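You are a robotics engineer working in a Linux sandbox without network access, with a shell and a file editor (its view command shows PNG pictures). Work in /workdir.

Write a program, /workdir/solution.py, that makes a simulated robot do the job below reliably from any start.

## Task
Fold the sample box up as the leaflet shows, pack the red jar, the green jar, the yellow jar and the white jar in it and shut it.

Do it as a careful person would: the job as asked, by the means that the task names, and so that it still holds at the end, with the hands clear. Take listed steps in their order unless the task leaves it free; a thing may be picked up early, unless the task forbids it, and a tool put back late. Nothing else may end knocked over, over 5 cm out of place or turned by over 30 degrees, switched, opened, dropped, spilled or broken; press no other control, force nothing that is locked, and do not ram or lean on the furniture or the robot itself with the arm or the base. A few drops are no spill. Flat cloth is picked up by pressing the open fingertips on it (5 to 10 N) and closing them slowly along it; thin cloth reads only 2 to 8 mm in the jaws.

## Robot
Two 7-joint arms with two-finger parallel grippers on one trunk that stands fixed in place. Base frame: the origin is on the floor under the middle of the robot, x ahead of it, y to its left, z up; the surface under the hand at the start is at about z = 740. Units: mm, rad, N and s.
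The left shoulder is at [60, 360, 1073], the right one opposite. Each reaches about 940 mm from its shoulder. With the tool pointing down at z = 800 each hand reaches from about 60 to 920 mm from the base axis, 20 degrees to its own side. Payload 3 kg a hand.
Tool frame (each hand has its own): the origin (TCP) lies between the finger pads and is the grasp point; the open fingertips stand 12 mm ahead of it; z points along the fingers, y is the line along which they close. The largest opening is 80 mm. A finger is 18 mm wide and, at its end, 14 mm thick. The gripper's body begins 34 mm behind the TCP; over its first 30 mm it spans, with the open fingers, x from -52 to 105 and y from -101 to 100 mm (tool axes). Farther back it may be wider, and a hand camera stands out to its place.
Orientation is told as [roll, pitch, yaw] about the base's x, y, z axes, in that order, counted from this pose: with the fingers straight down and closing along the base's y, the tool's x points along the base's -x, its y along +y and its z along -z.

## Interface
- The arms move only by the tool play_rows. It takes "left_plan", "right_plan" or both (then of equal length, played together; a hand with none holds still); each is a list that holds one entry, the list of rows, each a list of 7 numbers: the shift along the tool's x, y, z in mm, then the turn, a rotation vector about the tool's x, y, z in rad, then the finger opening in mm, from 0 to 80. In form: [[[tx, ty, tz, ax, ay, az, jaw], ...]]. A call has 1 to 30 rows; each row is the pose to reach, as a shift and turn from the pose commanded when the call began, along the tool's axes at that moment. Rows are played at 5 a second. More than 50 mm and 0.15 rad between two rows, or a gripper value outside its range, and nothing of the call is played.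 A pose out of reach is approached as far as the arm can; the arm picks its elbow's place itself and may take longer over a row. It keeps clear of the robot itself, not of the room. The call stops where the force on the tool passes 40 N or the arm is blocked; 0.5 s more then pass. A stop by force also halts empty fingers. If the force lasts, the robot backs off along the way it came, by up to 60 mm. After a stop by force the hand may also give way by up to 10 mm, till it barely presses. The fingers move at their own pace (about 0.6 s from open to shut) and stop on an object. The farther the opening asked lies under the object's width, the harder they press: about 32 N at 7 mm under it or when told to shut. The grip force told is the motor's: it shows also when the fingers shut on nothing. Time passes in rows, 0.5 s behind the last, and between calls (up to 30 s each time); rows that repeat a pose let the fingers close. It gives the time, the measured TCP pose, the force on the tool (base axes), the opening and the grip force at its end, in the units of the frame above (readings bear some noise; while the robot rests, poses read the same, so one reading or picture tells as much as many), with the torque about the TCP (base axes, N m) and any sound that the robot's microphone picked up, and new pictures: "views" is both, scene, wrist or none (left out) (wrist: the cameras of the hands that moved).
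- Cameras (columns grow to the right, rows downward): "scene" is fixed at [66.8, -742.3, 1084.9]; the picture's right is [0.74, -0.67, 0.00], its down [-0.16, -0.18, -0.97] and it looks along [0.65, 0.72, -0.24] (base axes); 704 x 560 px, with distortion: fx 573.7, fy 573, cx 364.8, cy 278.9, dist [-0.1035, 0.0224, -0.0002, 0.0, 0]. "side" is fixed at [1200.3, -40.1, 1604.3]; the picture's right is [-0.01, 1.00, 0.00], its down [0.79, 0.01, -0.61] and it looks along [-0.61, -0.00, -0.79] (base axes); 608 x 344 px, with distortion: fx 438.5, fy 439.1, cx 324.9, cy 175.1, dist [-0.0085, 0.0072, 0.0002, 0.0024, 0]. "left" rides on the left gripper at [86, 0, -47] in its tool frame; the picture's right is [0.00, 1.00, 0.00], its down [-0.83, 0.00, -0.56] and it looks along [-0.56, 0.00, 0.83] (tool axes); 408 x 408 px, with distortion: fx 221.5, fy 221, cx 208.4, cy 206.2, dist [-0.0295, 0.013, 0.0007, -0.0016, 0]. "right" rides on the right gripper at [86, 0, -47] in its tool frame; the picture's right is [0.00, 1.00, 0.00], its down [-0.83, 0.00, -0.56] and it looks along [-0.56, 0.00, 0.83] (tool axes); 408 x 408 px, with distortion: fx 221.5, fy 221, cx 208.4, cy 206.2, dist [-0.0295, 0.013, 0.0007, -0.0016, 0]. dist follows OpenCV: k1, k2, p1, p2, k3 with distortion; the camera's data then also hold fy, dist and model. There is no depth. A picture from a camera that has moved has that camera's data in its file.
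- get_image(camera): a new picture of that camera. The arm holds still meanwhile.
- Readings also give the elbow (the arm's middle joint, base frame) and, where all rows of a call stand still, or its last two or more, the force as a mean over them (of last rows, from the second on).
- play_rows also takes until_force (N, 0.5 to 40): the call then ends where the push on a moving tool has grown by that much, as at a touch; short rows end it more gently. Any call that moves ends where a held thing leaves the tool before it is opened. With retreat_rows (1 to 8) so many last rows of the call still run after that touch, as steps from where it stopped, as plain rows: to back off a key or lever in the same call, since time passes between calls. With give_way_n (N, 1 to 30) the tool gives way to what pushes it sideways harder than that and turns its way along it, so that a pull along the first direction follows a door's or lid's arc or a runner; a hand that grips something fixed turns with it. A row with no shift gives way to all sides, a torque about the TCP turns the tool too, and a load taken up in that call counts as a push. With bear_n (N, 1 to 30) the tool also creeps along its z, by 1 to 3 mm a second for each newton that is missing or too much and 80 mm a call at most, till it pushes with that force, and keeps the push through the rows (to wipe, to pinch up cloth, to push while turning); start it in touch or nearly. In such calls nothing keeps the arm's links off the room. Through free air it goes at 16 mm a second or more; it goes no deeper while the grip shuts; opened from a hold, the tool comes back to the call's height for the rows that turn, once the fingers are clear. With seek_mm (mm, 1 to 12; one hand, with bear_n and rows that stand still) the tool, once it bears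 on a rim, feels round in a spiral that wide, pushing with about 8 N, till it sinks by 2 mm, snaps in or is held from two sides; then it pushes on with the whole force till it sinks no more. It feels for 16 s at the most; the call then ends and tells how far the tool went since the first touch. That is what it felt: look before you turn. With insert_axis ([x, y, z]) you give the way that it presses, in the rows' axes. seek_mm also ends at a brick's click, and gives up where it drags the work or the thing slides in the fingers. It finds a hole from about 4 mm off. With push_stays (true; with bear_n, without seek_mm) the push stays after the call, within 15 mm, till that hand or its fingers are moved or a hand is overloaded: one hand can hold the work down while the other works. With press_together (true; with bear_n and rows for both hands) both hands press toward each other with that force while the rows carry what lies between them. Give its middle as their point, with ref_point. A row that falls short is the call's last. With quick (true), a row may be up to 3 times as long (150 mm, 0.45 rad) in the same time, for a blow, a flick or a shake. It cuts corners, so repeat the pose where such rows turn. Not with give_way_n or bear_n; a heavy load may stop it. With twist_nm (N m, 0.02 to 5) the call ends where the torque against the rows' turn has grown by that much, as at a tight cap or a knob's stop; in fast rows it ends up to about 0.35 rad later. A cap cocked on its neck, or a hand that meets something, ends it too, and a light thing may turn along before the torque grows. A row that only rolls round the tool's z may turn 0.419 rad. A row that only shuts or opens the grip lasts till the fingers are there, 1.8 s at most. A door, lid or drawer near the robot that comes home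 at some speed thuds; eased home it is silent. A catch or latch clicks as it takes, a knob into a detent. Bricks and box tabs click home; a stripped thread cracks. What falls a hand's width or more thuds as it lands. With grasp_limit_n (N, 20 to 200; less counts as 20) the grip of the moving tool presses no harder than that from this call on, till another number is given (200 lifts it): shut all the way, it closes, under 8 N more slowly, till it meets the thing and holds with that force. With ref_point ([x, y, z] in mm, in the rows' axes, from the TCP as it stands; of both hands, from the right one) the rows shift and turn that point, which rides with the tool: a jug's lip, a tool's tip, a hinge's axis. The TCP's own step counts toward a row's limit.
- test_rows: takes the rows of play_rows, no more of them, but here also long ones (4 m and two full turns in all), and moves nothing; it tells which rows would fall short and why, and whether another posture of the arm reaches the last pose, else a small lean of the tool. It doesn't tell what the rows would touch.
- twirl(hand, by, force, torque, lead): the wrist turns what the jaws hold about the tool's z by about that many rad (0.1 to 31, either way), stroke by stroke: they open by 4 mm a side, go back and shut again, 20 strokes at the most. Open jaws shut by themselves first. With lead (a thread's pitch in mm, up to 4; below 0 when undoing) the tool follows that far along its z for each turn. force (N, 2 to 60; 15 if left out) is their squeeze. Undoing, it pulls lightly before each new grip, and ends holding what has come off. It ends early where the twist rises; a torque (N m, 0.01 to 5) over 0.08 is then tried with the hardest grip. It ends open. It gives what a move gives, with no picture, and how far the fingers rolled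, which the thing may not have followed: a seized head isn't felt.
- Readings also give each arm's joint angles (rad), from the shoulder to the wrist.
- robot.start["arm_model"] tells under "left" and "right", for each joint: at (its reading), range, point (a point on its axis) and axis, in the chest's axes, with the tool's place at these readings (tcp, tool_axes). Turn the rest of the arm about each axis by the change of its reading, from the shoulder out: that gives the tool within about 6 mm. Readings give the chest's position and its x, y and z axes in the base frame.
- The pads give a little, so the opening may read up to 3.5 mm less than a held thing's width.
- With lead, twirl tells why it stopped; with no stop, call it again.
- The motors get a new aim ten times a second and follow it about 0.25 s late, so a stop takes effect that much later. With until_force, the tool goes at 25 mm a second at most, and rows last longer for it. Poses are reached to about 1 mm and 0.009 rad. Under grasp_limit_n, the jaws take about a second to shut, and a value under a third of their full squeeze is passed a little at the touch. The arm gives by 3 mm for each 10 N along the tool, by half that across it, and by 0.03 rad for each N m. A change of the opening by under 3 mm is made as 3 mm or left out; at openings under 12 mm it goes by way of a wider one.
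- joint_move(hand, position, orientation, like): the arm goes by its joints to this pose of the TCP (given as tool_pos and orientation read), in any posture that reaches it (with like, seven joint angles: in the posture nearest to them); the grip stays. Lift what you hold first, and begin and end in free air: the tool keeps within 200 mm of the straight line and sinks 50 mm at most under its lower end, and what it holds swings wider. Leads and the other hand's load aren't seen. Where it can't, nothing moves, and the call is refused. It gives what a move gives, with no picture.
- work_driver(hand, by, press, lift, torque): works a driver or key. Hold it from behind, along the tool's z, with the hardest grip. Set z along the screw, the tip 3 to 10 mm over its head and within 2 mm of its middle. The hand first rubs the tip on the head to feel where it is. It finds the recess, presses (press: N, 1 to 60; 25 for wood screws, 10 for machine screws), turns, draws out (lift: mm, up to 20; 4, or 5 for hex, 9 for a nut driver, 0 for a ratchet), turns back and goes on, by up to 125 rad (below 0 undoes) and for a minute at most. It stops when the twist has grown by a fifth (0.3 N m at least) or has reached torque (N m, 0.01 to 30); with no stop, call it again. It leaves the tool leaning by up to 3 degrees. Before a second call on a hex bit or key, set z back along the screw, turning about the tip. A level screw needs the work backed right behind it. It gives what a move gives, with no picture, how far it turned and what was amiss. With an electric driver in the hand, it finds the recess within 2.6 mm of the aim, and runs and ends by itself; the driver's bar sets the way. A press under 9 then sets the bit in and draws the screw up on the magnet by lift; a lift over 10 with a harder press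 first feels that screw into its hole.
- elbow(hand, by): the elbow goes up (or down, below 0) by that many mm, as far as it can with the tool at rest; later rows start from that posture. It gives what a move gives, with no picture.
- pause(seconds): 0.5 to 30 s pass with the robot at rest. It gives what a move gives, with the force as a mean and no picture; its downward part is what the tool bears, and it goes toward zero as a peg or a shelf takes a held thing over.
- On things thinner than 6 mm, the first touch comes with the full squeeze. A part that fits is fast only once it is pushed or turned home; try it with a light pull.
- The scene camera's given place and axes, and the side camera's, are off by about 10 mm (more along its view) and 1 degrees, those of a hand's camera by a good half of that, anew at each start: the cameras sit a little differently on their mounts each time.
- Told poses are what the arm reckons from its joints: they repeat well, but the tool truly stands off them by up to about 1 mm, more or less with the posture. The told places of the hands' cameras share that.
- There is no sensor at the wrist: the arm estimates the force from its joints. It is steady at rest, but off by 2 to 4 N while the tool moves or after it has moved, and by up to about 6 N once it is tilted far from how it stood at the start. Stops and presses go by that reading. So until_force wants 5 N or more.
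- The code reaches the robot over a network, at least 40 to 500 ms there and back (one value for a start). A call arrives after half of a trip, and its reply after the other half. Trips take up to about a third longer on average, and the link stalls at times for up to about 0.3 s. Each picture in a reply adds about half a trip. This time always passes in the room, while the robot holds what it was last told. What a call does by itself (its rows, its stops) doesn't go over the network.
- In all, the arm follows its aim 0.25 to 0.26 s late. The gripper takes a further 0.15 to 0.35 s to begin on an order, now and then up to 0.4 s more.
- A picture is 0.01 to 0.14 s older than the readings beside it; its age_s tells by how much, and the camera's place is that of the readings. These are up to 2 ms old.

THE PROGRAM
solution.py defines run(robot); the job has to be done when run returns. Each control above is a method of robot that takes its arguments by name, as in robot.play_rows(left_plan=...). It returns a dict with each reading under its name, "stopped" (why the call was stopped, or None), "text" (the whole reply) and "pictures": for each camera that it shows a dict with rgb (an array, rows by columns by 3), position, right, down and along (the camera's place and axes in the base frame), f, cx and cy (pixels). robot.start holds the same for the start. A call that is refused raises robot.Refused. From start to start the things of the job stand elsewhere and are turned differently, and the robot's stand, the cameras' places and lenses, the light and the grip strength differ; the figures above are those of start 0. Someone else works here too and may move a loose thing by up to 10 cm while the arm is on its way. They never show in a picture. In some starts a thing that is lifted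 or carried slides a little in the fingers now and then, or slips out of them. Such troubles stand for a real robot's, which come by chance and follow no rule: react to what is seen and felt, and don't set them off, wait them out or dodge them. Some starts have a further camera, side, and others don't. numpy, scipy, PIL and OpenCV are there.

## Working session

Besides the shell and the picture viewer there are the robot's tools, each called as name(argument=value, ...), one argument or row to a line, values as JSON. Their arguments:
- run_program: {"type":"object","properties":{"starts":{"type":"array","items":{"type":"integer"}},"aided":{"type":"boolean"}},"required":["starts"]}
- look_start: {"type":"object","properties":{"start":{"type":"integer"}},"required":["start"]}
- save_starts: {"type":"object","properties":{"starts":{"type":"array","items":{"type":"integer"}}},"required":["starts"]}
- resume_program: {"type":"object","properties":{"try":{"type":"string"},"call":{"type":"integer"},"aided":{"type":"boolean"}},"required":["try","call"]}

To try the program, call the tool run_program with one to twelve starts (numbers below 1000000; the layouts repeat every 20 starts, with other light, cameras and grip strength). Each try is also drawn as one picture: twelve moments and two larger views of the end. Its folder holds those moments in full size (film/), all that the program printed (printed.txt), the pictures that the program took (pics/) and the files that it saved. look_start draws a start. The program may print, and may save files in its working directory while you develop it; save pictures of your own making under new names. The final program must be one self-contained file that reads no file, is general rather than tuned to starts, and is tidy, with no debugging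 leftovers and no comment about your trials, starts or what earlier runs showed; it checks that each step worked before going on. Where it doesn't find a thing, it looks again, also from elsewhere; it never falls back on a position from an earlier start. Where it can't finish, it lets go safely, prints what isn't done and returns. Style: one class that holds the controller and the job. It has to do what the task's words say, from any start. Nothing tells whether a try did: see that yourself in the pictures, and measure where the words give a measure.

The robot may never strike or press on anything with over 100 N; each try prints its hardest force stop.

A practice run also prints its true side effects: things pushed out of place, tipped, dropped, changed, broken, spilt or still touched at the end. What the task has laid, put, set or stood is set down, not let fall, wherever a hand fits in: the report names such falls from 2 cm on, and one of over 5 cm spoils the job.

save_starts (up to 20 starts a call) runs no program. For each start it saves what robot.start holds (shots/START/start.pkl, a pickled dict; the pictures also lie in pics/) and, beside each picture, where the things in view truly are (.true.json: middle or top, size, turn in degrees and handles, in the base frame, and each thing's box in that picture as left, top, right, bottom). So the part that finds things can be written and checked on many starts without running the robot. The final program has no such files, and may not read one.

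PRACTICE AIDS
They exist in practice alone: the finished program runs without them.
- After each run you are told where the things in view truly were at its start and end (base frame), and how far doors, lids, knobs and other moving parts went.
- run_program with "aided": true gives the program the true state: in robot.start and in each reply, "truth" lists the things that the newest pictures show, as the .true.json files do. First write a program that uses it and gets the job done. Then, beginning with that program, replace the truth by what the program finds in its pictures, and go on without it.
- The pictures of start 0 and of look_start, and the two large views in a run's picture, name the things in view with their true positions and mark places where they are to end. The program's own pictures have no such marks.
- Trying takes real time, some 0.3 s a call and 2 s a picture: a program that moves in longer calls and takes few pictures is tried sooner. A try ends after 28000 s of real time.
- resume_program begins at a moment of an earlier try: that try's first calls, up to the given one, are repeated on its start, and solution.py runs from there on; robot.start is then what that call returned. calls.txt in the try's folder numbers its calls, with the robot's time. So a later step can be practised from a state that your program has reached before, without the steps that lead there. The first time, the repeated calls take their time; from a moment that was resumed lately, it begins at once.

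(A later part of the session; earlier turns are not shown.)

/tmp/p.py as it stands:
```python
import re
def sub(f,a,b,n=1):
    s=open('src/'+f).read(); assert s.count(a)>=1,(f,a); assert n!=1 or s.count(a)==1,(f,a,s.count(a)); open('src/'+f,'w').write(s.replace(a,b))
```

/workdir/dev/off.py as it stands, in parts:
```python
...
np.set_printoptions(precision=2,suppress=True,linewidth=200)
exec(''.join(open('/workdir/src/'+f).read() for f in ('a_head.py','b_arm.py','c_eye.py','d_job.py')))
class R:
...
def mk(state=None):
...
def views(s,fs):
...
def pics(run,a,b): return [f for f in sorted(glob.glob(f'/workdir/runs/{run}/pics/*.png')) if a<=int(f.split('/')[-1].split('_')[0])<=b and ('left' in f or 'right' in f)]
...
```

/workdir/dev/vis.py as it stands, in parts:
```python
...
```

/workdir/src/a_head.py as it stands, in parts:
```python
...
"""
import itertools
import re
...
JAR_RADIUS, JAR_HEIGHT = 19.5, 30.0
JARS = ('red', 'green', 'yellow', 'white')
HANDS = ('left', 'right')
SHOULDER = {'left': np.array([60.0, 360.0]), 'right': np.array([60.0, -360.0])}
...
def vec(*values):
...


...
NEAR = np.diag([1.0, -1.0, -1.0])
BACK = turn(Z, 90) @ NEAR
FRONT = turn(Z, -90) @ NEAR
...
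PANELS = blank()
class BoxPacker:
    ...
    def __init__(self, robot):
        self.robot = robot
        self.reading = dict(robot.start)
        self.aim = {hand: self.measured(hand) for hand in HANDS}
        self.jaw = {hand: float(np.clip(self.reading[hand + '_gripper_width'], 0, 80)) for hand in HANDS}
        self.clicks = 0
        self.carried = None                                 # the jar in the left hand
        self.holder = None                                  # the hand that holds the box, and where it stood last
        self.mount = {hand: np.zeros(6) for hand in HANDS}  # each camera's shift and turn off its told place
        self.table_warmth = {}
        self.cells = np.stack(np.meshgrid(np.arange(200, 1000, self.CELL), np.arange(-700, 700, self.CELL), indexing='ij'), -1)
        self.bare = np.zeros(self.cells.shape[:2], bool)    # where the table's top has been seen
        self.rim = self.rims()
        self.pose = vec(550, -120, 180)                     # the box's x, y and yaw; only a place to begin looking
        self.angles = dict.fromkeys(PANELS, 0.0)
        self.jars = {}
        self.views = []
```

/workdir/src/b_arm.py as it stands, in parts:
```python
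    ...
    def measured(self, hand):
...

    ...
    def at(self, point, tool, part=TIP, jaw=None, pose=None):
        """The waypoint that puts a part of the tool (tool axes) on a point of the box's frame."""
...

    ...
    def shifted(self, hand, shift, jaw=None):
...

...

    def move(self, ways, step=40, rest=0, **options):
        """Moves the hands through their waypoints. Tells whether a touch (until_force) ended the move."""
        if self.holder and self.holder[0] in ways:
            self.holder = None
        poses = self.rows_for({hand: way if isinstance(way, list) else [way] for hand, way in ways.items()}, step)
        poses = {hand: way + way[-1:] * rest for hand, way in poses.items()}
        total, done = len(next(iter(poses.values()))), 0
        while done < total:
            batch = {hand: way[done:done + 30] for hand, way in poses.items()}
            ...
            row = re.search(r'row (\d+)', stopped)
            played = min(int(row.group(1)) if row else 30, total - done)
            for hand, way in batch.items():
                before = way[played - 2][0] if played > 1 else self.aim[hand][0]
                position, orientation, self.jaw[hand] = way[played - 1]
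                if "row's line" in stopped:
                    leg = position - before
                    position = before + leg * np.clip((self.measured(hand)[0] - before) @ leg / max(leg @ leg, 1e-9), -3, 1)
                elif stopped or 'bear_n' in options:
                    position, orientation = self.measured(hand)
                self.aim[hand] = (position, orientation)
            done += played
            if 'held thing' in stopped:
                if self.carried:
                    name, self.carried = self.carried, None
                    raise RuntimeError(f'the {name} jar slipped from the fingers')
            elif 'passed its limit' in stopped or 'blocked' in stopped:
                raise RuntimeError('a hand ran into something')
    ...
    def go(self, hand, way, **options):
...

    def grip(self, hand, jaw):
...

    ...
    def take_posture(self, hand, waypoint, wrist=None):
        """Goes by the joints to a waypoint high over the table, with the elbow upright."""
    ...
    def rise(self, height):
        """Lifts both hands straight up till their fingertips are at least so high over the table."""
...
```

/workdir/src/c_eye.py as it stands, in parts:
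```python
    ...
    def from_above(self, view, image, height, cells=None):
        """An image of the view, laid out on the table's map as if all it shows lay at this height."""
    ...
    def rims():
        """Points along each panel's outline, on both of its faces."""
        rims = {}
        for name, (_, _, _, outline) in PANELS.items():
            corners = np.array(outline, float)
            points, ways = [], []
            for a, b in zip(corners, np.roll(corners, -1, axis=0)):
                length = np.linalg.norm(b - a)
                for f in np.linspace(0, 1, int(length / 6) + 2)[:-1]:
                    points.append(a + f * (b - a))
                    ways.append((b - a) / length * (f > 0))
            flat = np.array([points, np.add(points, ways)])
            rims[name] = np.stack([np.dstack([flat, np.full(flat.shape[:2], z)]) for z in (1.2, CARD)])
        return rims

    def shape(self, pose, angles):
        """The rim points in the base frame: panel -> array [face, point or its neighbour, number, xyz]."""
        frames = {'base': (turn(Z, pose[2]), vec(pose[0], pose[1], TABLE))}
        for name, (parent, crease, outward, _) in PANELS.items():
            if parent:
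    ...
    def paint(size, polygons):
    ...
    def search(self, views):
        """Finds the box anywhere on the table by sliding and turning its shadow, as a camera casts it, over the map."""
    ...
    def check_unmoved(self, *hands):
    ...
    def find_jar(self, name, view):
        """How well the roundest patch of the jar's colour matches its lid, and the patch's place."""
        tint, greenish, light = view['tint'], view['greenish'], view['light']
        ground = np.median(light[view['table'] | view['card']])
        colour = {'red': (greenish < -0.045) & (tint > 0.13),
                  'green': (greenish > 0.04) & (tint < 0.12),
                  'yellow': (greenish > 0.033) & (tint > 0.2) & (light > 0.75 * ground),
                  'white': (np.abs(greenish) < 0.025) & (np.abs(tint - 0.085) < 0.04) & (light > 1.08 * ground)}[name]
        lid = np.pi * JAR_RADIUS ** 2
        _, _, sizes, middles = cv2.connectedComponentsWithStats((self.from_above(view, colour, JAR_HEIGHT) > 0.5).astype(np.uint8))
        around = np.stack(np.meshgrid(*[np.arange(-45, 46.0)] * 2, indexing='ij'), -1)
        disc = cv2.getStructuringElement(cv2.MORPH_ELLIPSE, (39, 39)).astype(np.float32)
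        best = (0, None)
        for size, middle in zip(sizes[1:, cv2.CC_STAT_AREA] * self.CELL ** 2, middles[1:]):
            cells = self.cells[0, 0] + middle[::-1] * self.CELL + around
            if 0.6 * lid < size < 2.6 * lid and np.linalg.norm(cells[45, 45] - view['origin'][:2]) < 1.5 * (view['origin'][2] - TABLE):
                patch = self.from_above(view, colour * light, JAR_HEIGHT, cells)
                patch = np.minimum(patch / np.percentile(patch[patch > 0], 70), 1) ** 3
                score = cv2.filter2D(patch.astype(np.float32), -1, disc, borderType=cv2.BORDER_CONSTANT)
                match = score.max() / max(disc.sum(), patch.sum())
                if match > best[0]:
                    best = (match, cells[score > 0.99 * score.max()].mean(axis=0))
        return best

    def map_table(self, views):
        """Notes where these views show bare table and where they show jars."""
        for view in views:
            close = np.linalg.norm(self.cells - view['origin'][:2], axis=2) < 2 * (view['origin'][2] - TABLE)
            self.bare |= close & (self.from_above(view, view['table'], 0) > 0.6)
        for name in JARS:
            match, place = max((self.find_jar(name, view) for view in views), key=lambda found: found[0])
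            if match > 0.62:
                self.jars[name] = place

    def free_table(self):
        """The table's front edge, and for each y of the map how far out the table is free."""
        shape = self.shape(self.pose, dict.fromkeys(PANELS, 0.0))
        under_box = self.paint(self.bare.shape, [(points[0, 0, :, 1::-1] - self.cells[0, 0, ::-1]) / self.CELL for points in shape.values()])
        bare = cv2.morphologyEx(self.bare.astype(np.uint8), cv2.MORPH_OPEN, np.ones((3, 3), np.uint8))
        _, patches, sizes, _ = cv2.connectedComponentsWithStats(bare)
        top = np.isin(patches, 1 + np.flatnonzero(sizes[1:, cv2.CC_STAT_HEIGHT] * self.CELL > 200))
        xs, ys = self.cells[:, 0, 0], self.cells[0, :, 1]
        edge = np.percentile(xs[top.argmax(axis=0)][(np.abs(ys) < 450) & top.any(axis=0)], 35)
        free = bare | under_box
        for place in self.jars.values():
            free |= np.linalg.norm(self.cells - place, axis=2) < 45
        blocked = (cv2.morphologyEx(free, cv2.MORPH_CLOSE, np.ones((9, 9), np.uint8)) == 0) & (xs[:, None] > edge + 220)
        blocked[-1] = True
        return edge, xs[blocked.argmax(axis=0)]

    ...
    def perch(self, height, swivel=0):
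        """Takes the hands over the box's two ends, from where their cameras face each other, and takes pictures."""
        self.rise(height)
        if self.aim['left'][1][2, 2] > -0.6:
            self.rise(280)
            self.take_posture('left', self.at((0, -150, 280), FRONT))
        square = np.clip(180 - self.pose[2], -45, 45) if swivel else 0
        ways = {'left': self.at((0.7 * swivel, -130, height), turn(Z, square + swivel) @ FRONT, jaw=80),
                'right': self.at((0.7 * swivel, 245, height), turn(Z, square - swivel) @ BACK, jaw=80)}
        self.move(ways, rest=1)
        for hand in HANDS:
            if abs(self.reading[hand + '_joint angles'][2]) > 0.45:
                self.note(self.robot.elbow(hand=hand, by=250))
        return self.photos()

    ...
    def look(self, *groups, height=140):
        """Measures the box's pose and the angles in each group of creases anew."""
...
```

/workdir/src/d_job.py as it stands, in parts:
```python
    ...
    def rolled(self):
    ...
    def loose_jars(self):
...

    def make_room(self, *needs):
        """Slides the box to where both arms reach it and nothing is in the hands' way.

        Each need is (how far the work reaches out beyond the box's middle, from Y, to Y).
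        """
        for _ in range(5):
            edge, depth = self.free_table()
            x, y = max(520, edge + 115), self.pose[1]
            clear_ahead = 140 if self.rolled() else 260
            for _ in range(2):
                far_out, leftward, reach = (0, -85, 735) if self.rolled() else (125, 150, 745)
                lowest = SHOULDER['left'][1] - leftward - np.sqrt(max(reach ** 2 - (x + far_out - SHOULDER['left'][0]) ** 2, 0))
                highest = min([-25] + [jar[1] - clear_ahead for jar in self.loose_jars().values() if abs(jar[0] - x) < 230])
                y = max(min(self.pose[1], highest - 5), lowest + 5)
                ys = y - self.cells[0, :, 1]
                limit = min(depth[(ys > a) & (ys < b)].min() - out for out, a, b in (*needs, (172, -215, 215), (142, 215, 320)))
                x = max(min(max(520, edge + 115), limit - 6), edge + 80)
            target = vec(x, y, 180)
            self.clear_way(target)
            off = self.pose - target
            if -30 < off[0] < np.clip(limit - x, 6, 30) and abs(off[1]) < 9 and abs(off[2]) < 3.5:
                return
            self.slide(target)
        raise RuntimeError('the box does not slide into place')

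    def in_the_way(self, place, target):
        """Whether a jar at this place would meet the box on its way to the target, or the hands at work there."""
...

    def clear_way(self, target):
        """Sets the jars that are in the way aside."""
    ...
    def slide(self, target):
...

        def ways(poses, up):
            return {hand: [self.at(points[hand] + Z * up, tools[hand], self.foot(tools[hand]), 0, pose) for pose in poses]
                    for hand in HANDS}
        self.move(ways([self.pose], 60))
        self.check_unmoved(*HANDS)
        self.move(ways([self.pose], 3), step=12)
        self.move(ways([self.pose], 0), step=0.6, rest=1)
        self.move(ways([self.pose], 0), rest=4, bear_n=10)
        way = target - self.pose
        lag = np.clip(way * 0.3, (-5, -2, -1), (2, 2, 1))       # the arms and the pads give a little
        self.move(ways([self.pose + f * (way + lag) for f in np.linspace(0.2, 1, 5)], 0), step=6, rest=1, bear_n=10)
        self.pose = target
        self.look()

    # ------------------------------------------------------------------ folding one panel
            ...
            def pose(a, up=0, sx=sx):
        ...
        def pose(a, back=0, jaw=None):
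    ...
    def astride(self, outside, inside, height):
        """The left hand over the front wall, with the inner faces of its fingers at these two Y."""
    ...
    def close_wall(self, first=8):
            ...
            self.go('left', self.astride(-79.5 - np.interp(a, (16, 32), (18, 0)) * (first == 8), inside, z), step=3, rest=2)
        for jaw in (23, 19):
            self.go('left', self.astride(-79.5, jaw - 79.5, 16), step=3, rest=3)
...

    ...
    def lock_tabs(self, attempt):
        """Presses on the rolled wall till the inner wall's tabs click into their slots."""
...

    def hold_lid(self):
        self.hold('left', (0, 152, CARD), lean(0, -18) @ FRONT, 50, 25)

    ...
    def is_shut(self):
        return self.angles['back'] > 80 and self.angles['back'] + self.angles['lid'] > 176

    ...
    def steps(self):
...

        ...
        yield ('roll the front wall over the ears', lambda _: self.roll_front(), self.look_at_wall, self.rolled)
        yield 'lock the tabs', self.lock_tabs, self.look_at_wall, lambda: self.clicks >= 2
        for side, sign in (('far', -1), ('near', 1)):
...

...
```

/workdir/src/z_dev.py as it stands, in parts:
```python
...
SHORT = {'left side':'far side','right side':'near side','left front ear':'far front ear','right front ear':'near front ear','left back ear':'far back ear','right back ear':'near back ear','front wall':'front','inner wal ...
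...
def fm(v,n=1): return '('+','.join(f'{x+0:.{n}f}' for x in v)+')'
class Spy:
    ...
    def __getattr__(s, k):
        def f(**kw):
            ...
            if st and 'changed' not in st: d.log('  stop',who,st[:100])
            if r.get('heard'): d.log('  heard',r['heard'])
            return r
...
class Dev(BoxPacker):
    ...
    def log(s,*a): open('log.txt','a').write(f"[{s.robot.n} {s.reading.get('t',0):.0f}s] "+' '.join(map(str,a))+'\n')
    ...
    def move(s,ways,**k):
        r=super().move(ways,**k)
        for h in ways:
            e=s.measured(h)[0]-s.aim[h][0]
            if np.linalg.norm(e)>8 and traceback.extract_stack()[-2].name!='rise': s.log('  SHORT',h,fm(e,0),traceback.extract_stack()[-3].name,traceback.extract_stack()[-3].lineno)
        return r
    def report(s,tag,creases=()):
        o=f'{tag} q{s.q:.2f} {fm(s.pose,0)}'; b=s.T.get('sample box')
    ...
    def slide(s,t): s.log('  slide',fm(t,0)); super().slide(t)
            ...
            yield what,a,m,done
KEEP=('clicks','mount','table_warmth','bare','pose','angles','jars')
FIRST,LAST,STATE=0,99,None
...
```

```bash
cd /workdir; for r in 045_start0 045_start1 045_start4; do echo "## $r"; grep "close_wall" runs/$r/trace.txt | tail -14 | sed 's/play_rows close_wall<roll_front<a//' | cut -c1-150; done; ls runs/045_start4/state*
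```

```text
## 045_start0
197 399.3 play_rows close_wall<roll_front L(-0.3,-66.3,67.9)F(3,-1,4)w61q0.1 R(86.0,46.3,42.2)F(-1,2,-2)w3q0.9  
198 400.8 play_rows close_wall<roll_front L(-0.5,-66.3,61.9)F(2,-1,5)w61q0.1 R(85.7,46.3,42.1)F(-2,2,-1)w3q0.9  
199 402.6 play_rows close_wall<roll_front L(-0.8,-61.4,57.9)F(1,-3,6)w52q0.1 R(86.1,46.0,42.1)F(-1,1,0)w3q0.9  
200 404.3 play_rows close_wall<roll_front L(-1.3,-56.8,52.8)F(-0,-2,8)w42q0.1 R(86.4,45.9,42.3)F(-2,-0,0)w3q0.9  
201 405.8 play_rows close_wall<roll_front L(-0.1,-58.7,45.0)F(-1,0,4)w39q0.1 R(86.5,46.1,42.3)F(-1,0,1)w3q0.9  
202 407.4 play_rows close_wall<roll_front L(-0.4,-60.3,40.0)F(-1,0,3)w36q0.1 R(86.4,46.3,42.4)F(-1,1,0)w3q0.9  
203 408.9 play_rows close_wall<roll_front L(-0.5,-62.1,34.3)F(-0,1,3)w32q0.1 R(86.7,46.2,42.4)F(-1,1,0)w3q0.9  
204 411.0 play_rows close_wall<roll_front L(0.0,-65.6,28.1)F(-0,-0,0)w28q0.1 R(86.8,45.9,42.4)F(-1,-0,-0)w3q0.9  
205 412.7 play_rows close_wall<roll_front L(-1.0,-68.7,30.1)F(-1,-3,0)w19q0.1 R(86.8,46.5,42.5)F(1,1,0)w3q0.9 stopped in row 4 (left hand): the held t
206 414.8 play_rows close_wall<roll_front L(-0.0,-68.9,29.2)F(0,-1,2)w21q0.1 R(87.0,45.6,42.2)F(0,-1,1)w3q0.9  
207 417.0 play_rows close_wall<roll_front L(-0.1,-71.1,30.0)F(-0,2,5)w17q0.1 R(86.9,45.1,42.2)F(0,-3,1)w3q0.9  
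208 419.5 play_rows close_wall<roll_front L(-0.2,-73.3,30.4)F(1,-3,6)w10q0.1 R(86.8,45.9,42.3)F(0,0,-0)w3q0.9  
209 425.3 play_rows close_wall<roll_front L(-1.2,-72.8,26.7)F(3,-5,15)w9q0.1 R(86.9,46.0,42.4)F(-0,1,-0)w3q0.9  click, click
## 045_start1
196 378.8 play_rows close_wall<roll_front L(-0.7,-61.3,57.0)F(-0,-2,3)w52q0.2 R(86.7,46.6,42.4)F(-2,1,-2)w3q0.6  
197 380.4 play_rows close_wall<roll_front L(-0.6,-57.4,51.6)F(-0,-1,3)w42q0.2 R(86.7,46.5,42.3)F(-2,0,-1)w3q0.6  
198 381.8 play_rows close_wall<roll_front L(-0.0,-58.4,45.6)F(0,-1,4)w39q0.2 R(86.9,46.2,42.2)F(-1,0,-1)w3q0.6  
199 383.2 play_rows close_wall<roll_front L(-0.4,-60.0,40.3)F(1,-1,5)w36q0.2 R(86.9,46.2,42.2)F(-0,-1,-2)w3q0.6  
200 385.2 play_rows close_wall<roll_front L(-0.5,-61.7,34.8)F(-0,-0,3)w32q0.2 R(87.2,46.4,42.2)F(-2,-0,0)w3q0.6  
201 386.6 play_rows close_wall<roll_front L(-1.1,-64.2,32.3)F(-0,0,3)w27q0.1 R(87.6,46.6,42.3)F(-1,1,0)w3q0.6  
202 388.0 play_rows close_wall<roll_front L(-1.1,-66.7,31.9)F(-0,-0,2)w23q0.1 R(87.7,46.4,42.3)F(0,-1,-0)w3q0.6  
203 389.4 play_rows close_wall<roll_front L(-0.5,-68.1,31.7)F(1,0,3)w21q0.2 R(87.6,46.1,42.3)F(-0,-2,0)w3q0.6  
204 391.5 play_rows close_wall<roll_front L(-0.7,-70.4,32.3)F(-0,3,4)w19q0.2 R(87.4,45.5,42.4)F(1,-4,1)w3q0.6  
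205 393.5 play_rows close_wall<roll_front L(-0.9,-71.4,32.6)F(-0,1,5)w17q0.2 R(87.3,45.6,42.3)F(1,-4,1)w3q0.6  
206 399.1 play_rows close_wall<roll_front L(-1.3,-71.1,32.6)F(3,-3,21)w16q0.2 R(87.2,45.8,42.4)F(0,-3,-1)w3q0.6  
207 401.4 play_rows close_wall<roll_front L(-1.3,-71.5,32.5)F(-0,1,5)w16q0.2 R(87.1,45.8,42.4)F(1,-3,0)w3q0.6  
208 404.3 play_rows close_wall<roll_front L(-2.1,-72.8,32.9)F(-0,-4,8)w10q0.1 R(87.1,46.6,42.4)F(-0,0,-0)w3q0.6  
209 409.9 play_rows close_wall<roll_front L(-2.3,-72.9,31.0)F(2,-6,19)w9q0.1 R(87.2,46.7,42.7)F(-1,1,-1)w3q0.6  click, click
## 045_start4
255 480.7 play_rows close_wall<roll_front L(-1.5,-61.4,58.8)F(0,-1,7)w52q-0.0 R(86.5,45.1,42.9)F(-2,1,-2)w3q2.4  
256 482.4 play_rows close_wall<roll_front L(-1.8,-57.0,54.3)F(1,-0,10)w42q-0.0 R(86.6,44.6,42.9)F(-2,-1,-2)w3q2.4  
257 484.0 play_rows close_wall<roll_front L(-0.5,-58.8,44.8)F(-0,3,4)w40q-0.0 R(86.6,45.3,43.0)F(-1,0,-2)w3q2.4  
258 485.5 play_rows close_wall<roll_front L(-1.1,-59.9,39.1)F(-0,3,2)w37q-0.0 R(86.6,45.1,43.0)F(-2,-0,-2)w3q2.4  
259 487.6 play_rows close_wall<roll_front L(-1.2,-62.4,33.6)F(1,1,2)w33q-0.0 R(86.8,44.9,43.0)F(-1,-0,-1)w3q2.4  
260 489.1 play_rows close_wall<roll_front L(-1.5,-64.6,30.5)F(0,2,3)w27q-0.0 R(86.7,45.3,43.0)F(-1,2,-2)w3q2.4  
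261 490.6 play_rows close_wall<roll_front L(-0.6,-67.5,29.5)F(-0,1,-0)w23q-0.0 R(86.7,44.7,42.9)F(-2,-1,-2)w3q2.4  
262 492.1 play_rows close_wall<roll_front L(-0.1,-68.7,29.7)F(1,5,-1)w22q-0.0 R(86.8,44.6,42.8)F(-1,-1,-2)w3q2.4  
263 494.4 play_rows close_wall<roll_front L(-0.1,-71.1,30.2)F(1,7,1)w20q-0.0 R(87.0,43.5,42.9)F(-1,-4,-2)w3q2.4  
264 496.5 play_rows close_wall<roll_front L(-0.3,-71.6,30.5)F(2,5,1)w18q-0.0 R(86.9,43.7,42.9)F(-1,-3,-2)w3q2.4  
265 502.2 play_rows close_wall<roll_front L(-0.4,-71.3,30.5)F(7,1,17)w17q-0.0 R(86.9,43.9,42.9)F(-2,-3,-3)w3q2.4  
266 504.5 play_rows close_wall<roll_front L(-0.7,-72.1,30.5)F(4,4,4)w17q-0.0 R(86.8,44.0,43.0)F(-2,-2,-2)w3q2.4  
267 506.9 play_rows close_wall<roll_front L(-1.3,-73.5,30.7)F(1,4,4)w10q-0.0 R(86.4,45.2,43.1)F(-0,1,-2)w3q2.4  
268 512.6 play_rows close_wall<roll_front L(-1.7,-73.2,27.6)F(2,1,15)w10q-0.0 R(86.5,45.2,43.2)F(-1,1,-2)w3q2.4  
runs/045_start4/state_013.pkl
runs/045_start4/state_027.pkl
runs/045_start4/state_041.pkl
runs/045_start4/state_052.pkl
runs/045_start4/state_082.pkl
runs/045_start4/state_094.pkl
runs/045_start4/state_126.pkl
runs/045_start4/state_144.pkl
runs/045_start4/state_158.pkl
runs/045_start4/state_169.pkl
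runs/045_start4/state_186.pkl
runs/045_start4/state_209.pkl
runs/045_start4/state_233.pkl
runs/045_start4/state_277.pkl
runs/045_start4/state_289.pkl
runs/045_start4/state_301.pkl
runs/045_start4/state_313.pkl
runs/045_start4/state_325.pkl
```

```bash
cd /workdir; grep -n -A24 "def close_wall\|def roll_front" runs/041_start2/solution.py | sed -n 1,75p; awk '{print $1,$4,$5,$6}' runs/045_start4/trace.txt | grep -o '^[0-9]* [a-z_<]* .*q[-0-9.]* R.*q[-0-9.]*' | sed -E 's/L\(.*w[0-9]*(q[-0-9.]*) R.*w[0-9]*(q[-0-9.]*)/\1 \2/' | awk '{k=$4; if(k!=p) print; p=k}' | tail -50 | cut -c1-80 | paste - - 
```

```text
795:    def roll_front(self):
796-        """Raises the front wall against the ears and rolls the inner wall over them."""
797-        self.make_room()
798-        self.go('left', self.at((48, -215, 110), NEAR, jaw=0))
799-        self.pinch_near_side()
800-        tab = self.shape(vec(0, 0, 0), self.angles)['near tab'][0, 0].mean(axis=0) - TABLE * Z
801-        ahead = 0
802-        if tab[2] < 20:
803-            found = self.lift_edge('left', vec(48, -191, 0), -Y, 113, NEAR, top=53, press=2, creep=0.1, dwell=2)
804-            ahead = np.clip(found[1] + 189.5, -3, 3)
805-            self.go('left', self.at((48, -215, 85), NEAR))
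806-
807-        def pose(x, y, z, jaw):
808-            """The outer face of the finger that is nearer to the box's middle."""
809-            return self.at((x, y + ahead, z), NEAR, vec(0, -jaw / 2 - 14, 12), jaw)
810-        self.go('left', pose(48, -203, 70, 0))
811-        self.go('left', pose(48, -200, 14, 0), step=12)
812-        way = []
813-        for a in range(16, 73, 4):
814-            _, y, z = vec(0, -76.5, -15.5) + (114 - 0.05 * a) * swing(-Y, a)[0]
815-            way.append(pose(48, y, z, np.interp(a, (32, 60), (0, 56))))
816-        self.go('left', way, step=8)
817-        self.go('left', [pose(np.interp(y, (-110, -40), (48, 0)), y, z, 56) for y, z in (
818-            (-92, 94), (-76, 97), (-62, 97), (-50, 93), (-40, 86), (-30, 76), (-24, 68), (-20, 61))], step=5)
819-        for a in range(8, 65, 8):       # one finger presses the inner wall down, the other comes up behind the front wall
83 slide<slide<make_room q0.4 q0.3	86 slide<slide<make_room q0.3 q0.2
90 rise<perch<look q0.5 q0.4	91 perch<look<look q0.5 q0.3
101 start_side q0.4 q0.4	103 find_edge<lift_edge q0.4 q0.3
113 bend<crease q0.4 q0.4	114 bend<crease q0.4 q0.3
118 bend<crease q0.4 q0.4	120 bend<crease q0.4 q0.3
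121 bend<crease q0.4 q0.4	123 perch<look<look q0.5 q0.3
139 bend<stand_side q0.4 q0.4	141 perch<look<look q0.6 q0.3
145 slide<slide<make_room q0.5 q0.4	148 slide<slide<make_room q0.4 q0.2
153 let_go<let_go q0.5 q0.3	154 rise<perch<look q0.7 q0.4
155 perch<look<look q0.6 q0.3	159 slide<slide<make_room q0.3 q0.4
162 slide<slide<make_room q0.2 q0.2	166 rise<perch<look q0.3 q0.4
167 perch<look<look q0.2 q0.3	176 bend<stand_side q0.3 q0.6
177 bend<stand_side q0.3 q0.3	178 bend<stand_side q0.3 q0.2
179 bend<stand_side q0.3 q0.3	181 bend<stand_side q0.3 q0.4
182 bend<stand_side q0.3 q0.6	183 rise<perch<look q0.4 q0.7
184 perch<look<look q0.3 q0.3	193 fold_ears q0.3 q0.2
195 fold_ears q0.3 q0.3	199 fold_ears q0.3 q1.2
200 fold_ears q0.3 q0.6	203 fold_ears q0.3 q0.7
204 fold_ears q0.3 q1.0	205 rise<perch<look q0.5 q2.0
206 perch<look<look q0.3 q1.9	207 perch<look<look<succeeds q0.3 q2.3
210 hold<fold_ears q0.3 q2.5	213 hold<fold_ears q0.3 q2.4
228 rise<perch<look q0.6 q2.0	229 perch<look<look q0.9 q1.8
231 perch<look<look<succeeds q0.2 q2.3	234 roll_front q-0.0 q2.2
235 pinch_near_side<roll_front q-0.0 q2.5	237 pinch_near_side<roll_front q-0.0 q2.4
272 roll_front q-0.0 q2.2	286 perch<look<look q0.3 q2.1
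```

```bash
cd /workdir; sed -n 819,840p runs/041_start2/solution.py;  for r in 041_start2 041_start4 041_start10 040_start2; do echo "## $r"; grep "roll_front" runs/$r/trace.txt | tail -12 | head -9| sed 's/play_rows //' | cut -c1-130; done
```

```text
        for a in range(8, 65, 8):       # one finger presses the inner wall down, the other comes up behind the front wall
            along, normal = swing(Y, -a)
            _, inside, z = vec(0, -73, WALL) + np.interp(a, (8, 56), (38, 46)) * along - 2 * normal
            outside = -78.5 - np.interp(a, (16, 32), (10, 0))
            self.go('left', self.at((0, (inside + outside) / 2 + ahead - 1, z), NEAR, jaw=inside - outside), step=3, rest=2)
        for jaw in (23, 19, 15, 11, 0):
            width = max(jaw, 10)
            self.go('left', self.at((0, -79.5 + width / 2 + ahead, z + 0.08 * (27 - width)), NEAR, jaw=jaw), step=3, rest=3)
        width = self.reading['left_gripper_width']
        self.wait(3)
        self.grip('left', 40)
        self.go('left', self.shifted('left', 90 * Z))
        self.grip('right', 36)
        position, orientation = self.aim['right']
        self.go('right', (position - 90 * orientation[:, 2], orientation, None))
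        self.angles.update({'front': 90, 'inner': 90, 'near side': 89, 'far side': 89,
                            'near front ear': 90, 'far front ear': 90})
        if not 6 < width < 14:
            raise RuntimeError('the inner wall did not close on the front wall')

    def lock_tabs(self, attempt):
        """Presses on the rolled wall till the inner wall's tabs click into their slots."""
## 041_start2
264 440.4 roll_front L(-1.0,-62.6,32.2)F(1,4,4)w32q0.3 R(87.7,46.5,42.7)F(3,-2,1)w2q-0.2  
265 441.8 roll_front L(-1.2,-65.0,28.4)F(1,5,4)w28q0.3 R(87.8,46.4,42.7)F(3,-3,-0)w2q-0.2  
266 443.2 roll_front L(-0.5,-67.0,28.3)F(-1,4,2)w24q0.3 R(87.8,46.3,42.7)F(3,-4,0)w2q-0.2  
267 444.6 roll_front L(-0.2,-68.3,28.8)F(1,5,2)w22q0.3 R(87.8,45.9,42.8)F(3,-4,0)w3q-0.2  
268 446.4 roll_front L(-0.4,-70.4,29.4)F(1,4,4)w19q0.3 R(87.7,45.6,42.7)F(1,-4,1)w3q-0.2  
269 448.3 roll_front L(-0.4,-72.5,30.3)F(2,2,4)w13q0.3 R(87.7,46.2,42.7)F(2,-4,1)w3q-0.2  
270 449.9 roll_front L(-0.9,-73.4,29.9)F(1,1,3)w9q0.3 R(87.7,46.7,42.5)F(3,-2,1)w2q-0.2  
271 453.4 pause wait<roll_front<a L(-0.9,-73.5,29.9)F(1,1,3)w9q0.3 R(87.7,46.7,42.5)F(3,-2,1)w2q-0.2  
272 455.2 grip<roll_front L(-0.6,-74.0,28.7)F(1,0,-1)w40q0.3 R(87.6,46.9,42.6)F(2,-2,-0)w2q-0.2  
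## 041_start4
## 041_start10
200 376.2 roll_front L(-0.9,-59.4,33.3)F(1,-2,6)w33q0.2 R(87.7,46.9,42.1)F(0,1,1)w3q0.7  
201 377.7 roll_front L(-1.2,-62.5,29.5)F(1,-2,5)w27q0.2 R(87.8,47.0,42.1)F(2,3,-1)w3q0.7  
202 379.3 roll_front L(-0.7,-65.4,29.1)F(0,-1,3)w23q0.2 R(87.9,46.7,42.0)F(2,1,-1)w3q0.7  
203 380.7 roll_front L(-0.6,-67.0,29.3)F(0,-1,4)w22q0.2 R(87.8,46.6,41.8)F(3,1,-2)w3q0.7  
204 382.1 roll_front L(-0.5,-68.4,30.0)F(1,-0,4)w18q0.2 R(87.7,46.5,41.9)F(3,1,-1)w3q0.7  
205 384.1 roll_front L(-1.0,-70.4,30.7)F(1,-2,5)w12q0.2 R(87.7,46.7,42.0)F(2,1,-1)w3q0.7  
206 385.9 roll_front L(-0.8,-71.8,30.6)F(-1,-2,5)w9q0.2 R(87.8,47.0,42.2)F(3,3,-2)w3q0.7  
207 389.6 pause wait<roll_front<a L(-0.7,-71.8,30.6)F(-1,-2,6)w9q0.2 R(87.8,47.0,42.2)F(3,3,-2)w3q0.7  
208 391.8 grip<roll_front L(-0.6,-71.8,31.0)F(1,0,2)w40q0.2 R(87.6,46.4,42.2)F(2,-1,-0)w3q0.7  
## 040_start2
221 393.9 pinch_near_side<roll_front L(47.9,-214.7,122.1)F(1,2,-1)w0q0.0 R(97.8,46.1,40.8)F(3,-2,1)w36q0.3  
223 397.7 pinch_near_side<roll_front L(47.8,-214.8,122.1)F(-0,3,-1)w0q0.0 R(87.5,46.5,42.0)F(2,-2,-0)w2q0.5  
250 437.7 roll_front L(47.1,-213.8,122.5)F(1,2,-0)w0q0.1 R(1.3,245.1,152.1)F(0,-0,-1)w80q0.3  
251 439.5 pinch_near_side<roll_front L(47.4,-214.0,122.6)F(1,2,0)w0q0.1 R(116.0,80.6,99.8)F(2,-2,-0)w36q0.5  
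252 None get_image photos<check_unmoved<pinch_near_side<roll_front   
253 441.2 pinch_near_side<roll_front L(47.4,-213.7,122.8)F(-0,2,1)w0q0.1 R(98.4,45.9,40.7)F(1,-3,-1)w36q0.3  
255 444.9 pinch_near_side<roll_front L(47.3,-213.7,122.7)F(-0,3,1)w0q0.1 R(87.5,46.2,42.2)F(2,-2,0)w2q0.5  
271 472.1 roll_front L(47.5,-214.2,122.5)F(0,2,0)w0q0.0 R(-1.2,239.2,151.5)F(1,-1,2)w80q0.3  
272 473.9 pinch_near_side<roll_front L(47.7,-213.9,122.4)F(-0,2,-0)w0q0.0 R(115.9,80.8,98.7)F(2,-2,-2)w36q0.5  
```

```bash
cd /workdir; cat > /tmp/t.py <<'E'
exec(open('/workdir/dev/off.py').read())
import sys
around = np.stack(np.meshgrid(*[np.arange(-45, 46.0)] * 2, indexing='ij'), -1); rr=np.linalg.norm(around,axis=2); ring=(rr>27)&(rr<45)
for run in sys.argv[1:]:
    st=sorted(glob.glob(f'runs/{run}/state*'))[0]; s=mk(st); out={}
    for f in pics(run,0,9999):
        v,=views(s,[f])
        for n in JARS:
            m,p=s.find_jar(n,v)
            if m>0.62:
                c=p+around; seen=s.from_above(v,np.ones_like(v['light']),JAR_HEIGHT,c)[ring].mean()
                g=s.from_above(v,v['table']|v['card'],JAR_HEIGHT,c)[ring].mean()
                out.setdefault((n,int(round(p[0]/30)*30),int(round(p[1]/30)*30)),[]).append((m,g/seen))
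    print(run)
    for k,L in sorted(out.items()):
        L=np.array(L)
        if k[0]=='white' or L[:,1].min()<0.5 or len(L)<2: print('  ',k,len(L),'match',L[:,0].min().round(2),L[:,0].max().round(2),'ring',L[:,1].min().round(2),np.median(L[:,1]).round(2))
E
(python3 /tmp/t.py 045_start0 045_start1 045_start7 > /tmp/a.txt & python3 /tmp/t.py 045_start3 045_start10 045_start5 >/tmp/b.txt; wait); cat /tmp/a.txt /tmp/b.txt
```

```text
045_start0
   ('white', 420, -90) 3 match 0.66 0.7 ring 0.0 0.0
   ('white', 480, 0) 2 match 0.7 0.7 ring 0.37 0.38
   ('white', 480, 30) 1 match 0.71 0.71 ring 0.36 0.36
   ('white', 540, -60) 3 match 0.93 0.95 ring 0.82 0.82
   ('white', 780, 60) 6 match 0.91 0.95 ring 0.75 0.87
   ('yellow', 660, 270) 1 match 0.88 0.88 ring 1.0 1.0
045_start1
   ('white', 330, 0) 1 match 0.7 0.7 ring 0.0 0.0
   ('white', 390, 60) 1 match 0.63 0.63 ring 0.39 0.39
   ('white', 480, -90) 3 match 0.94 0.96 ring 0.81 0.82
   ('white', 720, 150) 4 match 0.92 0.96 ring 0.71 0.94
   ('yellow', 570, -120) 1 match 0.94 0.94 ring 0.83 0.83
045_start7
   ('red', 630, 120) 1 match 0.91 0.91 ring 1.0 1.0
   ('white', 690, 30) 4 match 0.76 0.95 ring 0.71 0.87
   ('white', 690, 60) 3 match 0.92 0.95 ring 0.83 0.94
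   ('yellow', 510, 120) 1 match 0.88 0.88 ring 1.0 1.0
045_start3
   ('white', 330, -420) 2 match 0.65 0.7 ring 0.0 0.0
   ('white', 330, -150) 2 match 0.63 0.63 ring 0.31 0.32
   ('white', 480, -120) 3 match 0.94 0.95 ring 0.82 0.83
   ('white', 570, 390) 4 match 0.94 0.95 ring 0.97 0.98
   ('white', 690, -270) 1 match 0.64 0.64 ring 0.87 0.87
   ('white', 690, 0) 1 match 0.95 0.95 ring 0.99 0.99
   ('white', 690, 60) 2 match 0.95 0.96 ring 0.89 0.94
045_start10
   ('white', 420, -90) 3 match 0.64 0.67 ring 0.0 0.0
   ('white', 510, 240) 6 match 0.87 0.96 ring 0.87 1.0
   ('white', 540, -60) 3 match 0.94 0.96 ring 0.8 0.82
   ('white', 540, 240) 1 match 0.86 0.86 ring 1.0 1.0
045_start5
   ('white', 450, 180) 3 match 0.93 0.95 ring 0.94 0.94
```

```bash
cd /workdir; cat > /tmp/e.py <<'E'
exec(open('/tmp/p.py').read())
sub('d_job.py',"self.angles['back'] > 80 and self.angles['back'] + self.angles['lid'] > 176","self.angles['back'] > 78 and self.angles['back'] + self.angles['lid'] > 172.5")
sub('c_eye.py',"""                match = score.max() / max(disc.sum(), patch.sum())
                if match > best[0]:
                    best = (match, cells[score > 0.99 * score.max()].mean(axis=0))
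""","""                match, place = score.max() / max(disc.sum(), patch.sum()), cells[score > 0.99 * score.max()].mean(axis=0)
                surroundings = self.from_above(view, view['table'] | view['card'], JAR_HEIGHT, place + around)
                if match > best[0] and surroundings[ring].mean() > 0.45:
                    best = (match, place)
""")
sub('c_eye.py',"""        best = (0, None)
        for size""","""        ring = np.abs(np.linalg.norm(around, axis=2) - 36) < 9
        best = (0, None)
        for size""")
sub('c_eye.py','''        """Notes where these views show bare table and where they show jars."""''','''        """Notes where these views show bare table, where they show jars, and what these and the box cover."""''')
sub('c_eye.py',"""            if match > 0.62:
                self.jars[name] = place
""","""            if match > 0.72:
                self.jars[name] = place
                self.covered |= np.linalg.norm(self.cells - place, axis=2) < 45

    def map_box(self):
        shape = self.shape(self.pose, dict.fromkeys(PANELS, 0.0))
        outlines = [(points[0, 0, :, 1::-1] - self.cells[0, 0, ::-1]) / self.CELL for points in shape.values()]
        self.covered |= self.paint(self.bare.shape, outlines) > 0
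""")
sub('c_eye.py','''        """Notes where these views show bare table, where they show jars, and what these and the box cover."""''','''        """Notes where these views show bare table and where they show jars."""''')
sub('c_eye.py',"""
    def map_box(self):
        shape = self.shape(self.pose, dict.fromkeys(PANELS, 0.0))
        outlines = [(points[0, 0, :, 1::-1] - self.cells[0, 0, ::-1]) / self.CELL for points in shape.values()]
        self.covered |= self.paint(self.bare.shape, outlines) > 0
""","")
sub('c_eye.py',"""        under_box = self.paint(self.bare.shape, [(points[0, 0, :, 1::-1] - self.cells[0, 0, ::-1]) / self.CELL for points in shape.values()])
""","""        outlines = [(points[0, 0, :, 1::-1] - self.cells[0, 0, ::-1]) / self.CELL for points in shape.values()]
        self.covered |= self.paint(self.bare.shape, outlines) > 0
""")
sub('c_eye.py',"""        free = bare | under_box
        for place in self.jars.values():
            free |= np.linalg.norm(self.cells - place, axis=2) < 45
        blocked = (cv2.morphologyEx(free, cv2""","""        blocked = (cv2.morphologyEx(bare | self.covered, cv2""")
sub('a_head.py',"""        self.rim = self.rims()""","""        self.covered = self.bare.copy()                     # where the box or a jar has stood
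        self.rim = self.rims()""")
sub('z_dev.py',"'bare','pose'","'bare','covered','pose'")
sub('z_dev.py',"""            if r.get('heard')""","""            tx=str(r.get('text'))
            if re.search('short|reach|limit',tx) and not st: d.log('  TEXT',who,[l[:200] for l in tx.splitlines() if re.search('short|reach|limit',l)])
            if r.get('heard')""")
# perch posture
sub('c_eye.py',"""        if self.aim['left'][1][2, 2] > -0.6:
            self.rise(280)
            self.take_posture('left', self.at((0, -150, 280), FRONT))
""","""        for hand, y, tool in (('left', -150, FRONT), ('right', 245, BACK)):
            if self.aim[hand][1][2, 2] > -0.6 or abs(self.reading[hand + '_joint angles'][2]) > 1.3:
                self.rise(280)
                with contextlib.suppress(self.robot.Refused):
                    self.take_posture(hand, self.at((0, y, 280), tool))
""")
sub('a_head.py',"import itertools","import contextlib\nimport itertools")
# resync after falling short
sub('b_arm.py',"""                elif stopped or 'bear_n' in options:
""","""                elif stopped or 'bear_n' in options or self.fell_short(hand, position):
""")
sub('b_arm.py',"""    def move(self, ways""","""    def fell_short(self, hand, position):
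        \"\"\"Whether the hand stands farther off this place than the load on it explains.\"\"\"
        load = np.linalg.norm(self.reading[hand + '_wrist_force'])
        return np.linalg.norm(self.measured(hand)[0] - position) > 4 + 0.4 * load

    def move(self, ways""")
# tabs
s=open('src/d_job.py').read()
a=s.index("        for jaw in (23, 19):"); b=s.index("    def roll_front")
s=s[:a]+'''        self.seat_tabs()

    def seat_tabs(self):
        """Pinches the two walls together, then lets a lighter pinch slip down them till the tabs click into their slots."""
        for light in (8, 6, 7):
            for jaw in (23, 19, 15, 11):
                self.go('left', self.astride(-79.5, jaw - 79.5, 18 - 0.08 * jaw), step=3, rest=3)
            self.go('left', self.at((0, -74.3, 17), NEAR, jaw=0), rest=4)
            self.go('left', self.at((0, -74, 13), NEAR), step=0.5)
            self.grip('left', light)
            self.go('left', self.at((0, -74, 7), NEAR), step=0.5, rest=5)
            if self.clicks >= 2:
                self.grip('left', 20)
                self.go('left', self.at((0, -74, 4), NEAR), step=0.5, rest=10)     # the palm levels the wall's top
                return
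            self.grip('left', 16)

'''+s[b:]
a=s.index("    def lock_tabs"); b=s.index("    def hold_lid")
s=s[:a]+'''    def lock_tabs(self):
        """Takes the rolled wall between the fingers once more to seat its tabs."""
        self.go('left', self.astride(-94, -24, 90))
        self.check_unmoved('left')
        self.go('left', self.astride(-94, -24, 20), step=8)
        self.go('left', [self.astride(-79.5, -40, 20), self.astride(-79.5, -52, 16)], step=2)
        self.seat_tabs()
        self.grip('left', 40)
        self.go('left', self.shifted('left', 90 * Z))

'''+s[b:]
s=s.replace("'lock the tabs', self.lock_tabs,","'lock the tabs', lambda _: self.lock_tabs(),")
# placement
a=s.index("    def make_room"); b=s.index("    def in_the_way")
s=s[:a]+'''    def work_place(self, needs):
        """The box's pose in which both arms reach it, and how much farther out it may stand.

        Each need is (how far the work reaches out beyond the box's middle, from Y, to Y).
        """
        edge, depth = self.free_table()
        x = handy = max(520, edge + 115)
        far_out, leftward, reach, ahead = (0, -85, 730, 140) if self.rolled() else (125, 150, 720, 260)
        for _ in range(2):
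            lowest = SHOULDER['left'][1] - leftward - np.sqrt(max(reach ** 2 - (x + far_out - SHOULDER['left'][0]) ** 2, 0))
            highest = min([-50] + [jar[1] - ahead for jar in self.loose_jars().values() if abs(jar[0] - x) < 230])
            y = max(min(self.pose[1], highest - 5), lowest + 5)
            ys = y - self.cells[0, :, 1]
            limit = min(depth[(ys > a) & (ys < b)].min() - out for out, a, b in (*needs, (172, -215, 215), (142, 215, 320)))
            x = max(min(handy, limit - 6), edge + 80)
        return vec(x, y, 180), np.clip(limit - x, 6, 20)

    def make_room(self, *needs):
        """Slides the box to its place of work, with nothing in the hands' way."""
        for _ in range(6):
            target, leeway = self.work_place(needs)
            self.clear_way(target)
            off = self.pose - target
            if -20 < off[0] < leeway and abs(off[1]) < 9 and abs(off[2]) < 3.5:
                return
            self.slide(target)
        raise RuntimeError('the box does not slide into place')

'''+s[b:]
s=s.replace('''        self.move(ways([self.pose], 0), rest=4, bear_n=10)
        way = target - self.pose
        lag = np.clip(way * 0.3, (-5, -2, -1), (2, 2, 1))       # the arms and the pads give a little
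        self.move(ways([self.pose + f * (way + lag) for f in np.linspace(0.2, 1, 5)], 0), step=6, rest=1, bear_n=10)
        self.pose = target
        self.look()
''','''        self.move(ways([self.pose], 0), rest=4, bear_n=8)
        way = target - self.pose
        way += np.clip(way * 0.3, (-5, -2, -1), (2, 2, 1))      # the arms and the pads give a little
        start = sum(self.measured(hand)[0] for hand in HANDS) / 2
        try:
            self.move(ways([self.pose + f * way for f in np.linspace(0.2, 1, 5)], 0), step=6, rest=1, bear_n=8)
            self.pose = target
        except RuntimeError:                                    # the fingertips juddered: see how far the box came
            self.pose = self.pose + (sum(self.measured(hand)[0] for hand in HANDS) / 2 - start) * (1, 1, 0)
        self.look()
''')
open('src/d_job.py','w').write(s)
sub('z_dev.py',"""        for h in ways:
            e=s.measured(h)[0]-s.aim[h][0]
            if np.linalg.norm(e)>8 and traceback.extract_stack()[-2].name!='rise': s.log('  SHORT',h,fm(e,0),traceback.extract_stack()[-3].name,traceback.extract_stack()[-3].lineno)
        return r
""","""        return r
    def fell_short(s,h,p):
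        r=super().fell_short(h,p)
        if r: s.log('  SHORT',h,fm(s.measured(h)[0]-p,0),'<'.join(f.name for f in traceback.extract_stack()[-2:-8:-1] if f.name not in('move','go')))
        return r
""")
E
python3 /tmp/e.py && dev/mk && grep -n "pinch_near_side\|close_wall" runs/045_start4/trace.txt | cut -c1-60 | sed -n 1,16p
```

```text
235:235 436.6 play_rows pinch_near_side<roll_front L(47.6,-2
236:236 None get_image photos<check_unmoved<pinch_near_side<
237:237 438.7 play_rows pinch_near_side<roll_front L(48.0,-2
238:238 440.6 play_rows grip<pinch_near_side L(48.0,-215.1,1
239:239 442.8 play_rows pinch_near_side<roll_front L(48.0,-2
253:253 477.4 play_rows close_wall<roll_front L(-0.8,-66.2,6
254:254 479.0 play_rows close_wall<roll_front L(-1.0,-66.1,6
255:255 480.7 play_rows close_wall<roll_front L(-1.5,-61.4,5
256:256 482.4 play_rows close_wall<roll_front L(-1.8,-57.0,5
257:257 484.0 play_rows close_wall<roll_front L(-0.5,-58.8,4
258:258 485.5 play_rows close_wall<roll_front L(-1.1,-59.9,3
259:259 487.6 play_rows close_wall<roll_front L(-1.2,-62.4,3
260:260 489.1 play_rows close_wall<roll_front L(-1.5,-64.6,3
261:261 490.6 play_rows close_wall<roll_front L(-0.6,-67.5,2
262:262 492.1 play_rows close_wall<roll_front L(-0.1,-68.7,2
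263:263 494.4 play_rows close_wall<roll_front L(-0.1,-71.1,3
```

```bash
cd /workdir; cat > /tmp/e.py <<'E'
exec(open('/tmp/p.py').read())
s=open('src/d_job.py').read()
a=s.index("        start = sum(self.measured"); b=s.index("        self.look()",a)
s=s[:a]+'''        before = between_hands()
        with contextlib.suppress(RuntimeError):                 # if the fingertips judder, see how far the box came
            self.move(ways([self.pose + f * way for f in np.linspace(0.2, 1, 5)], 0), step=6, rest=1, bear_n=8)
        self.pose = self.pose + between_hands() - before
'''+s[b:]
s=s.replace('''                    for hand in HANDS}
        self.move(ways([self.pose], 60))''','''                    for hand in HANDS}

        def between_hands():
            left, right = (self.measured(hand)[0] for hand in HANDS)
            return vec(*(left + right)[:2] / 2, np.degrees(np.arctan2(*(left - right)[1::-1])))
        self.move(ways([self.pose], 60))''')
open('src/d_job.py','w').write(s)
E
python3 /tmp/e.py && dev/mk
```

```text
(no output)
```

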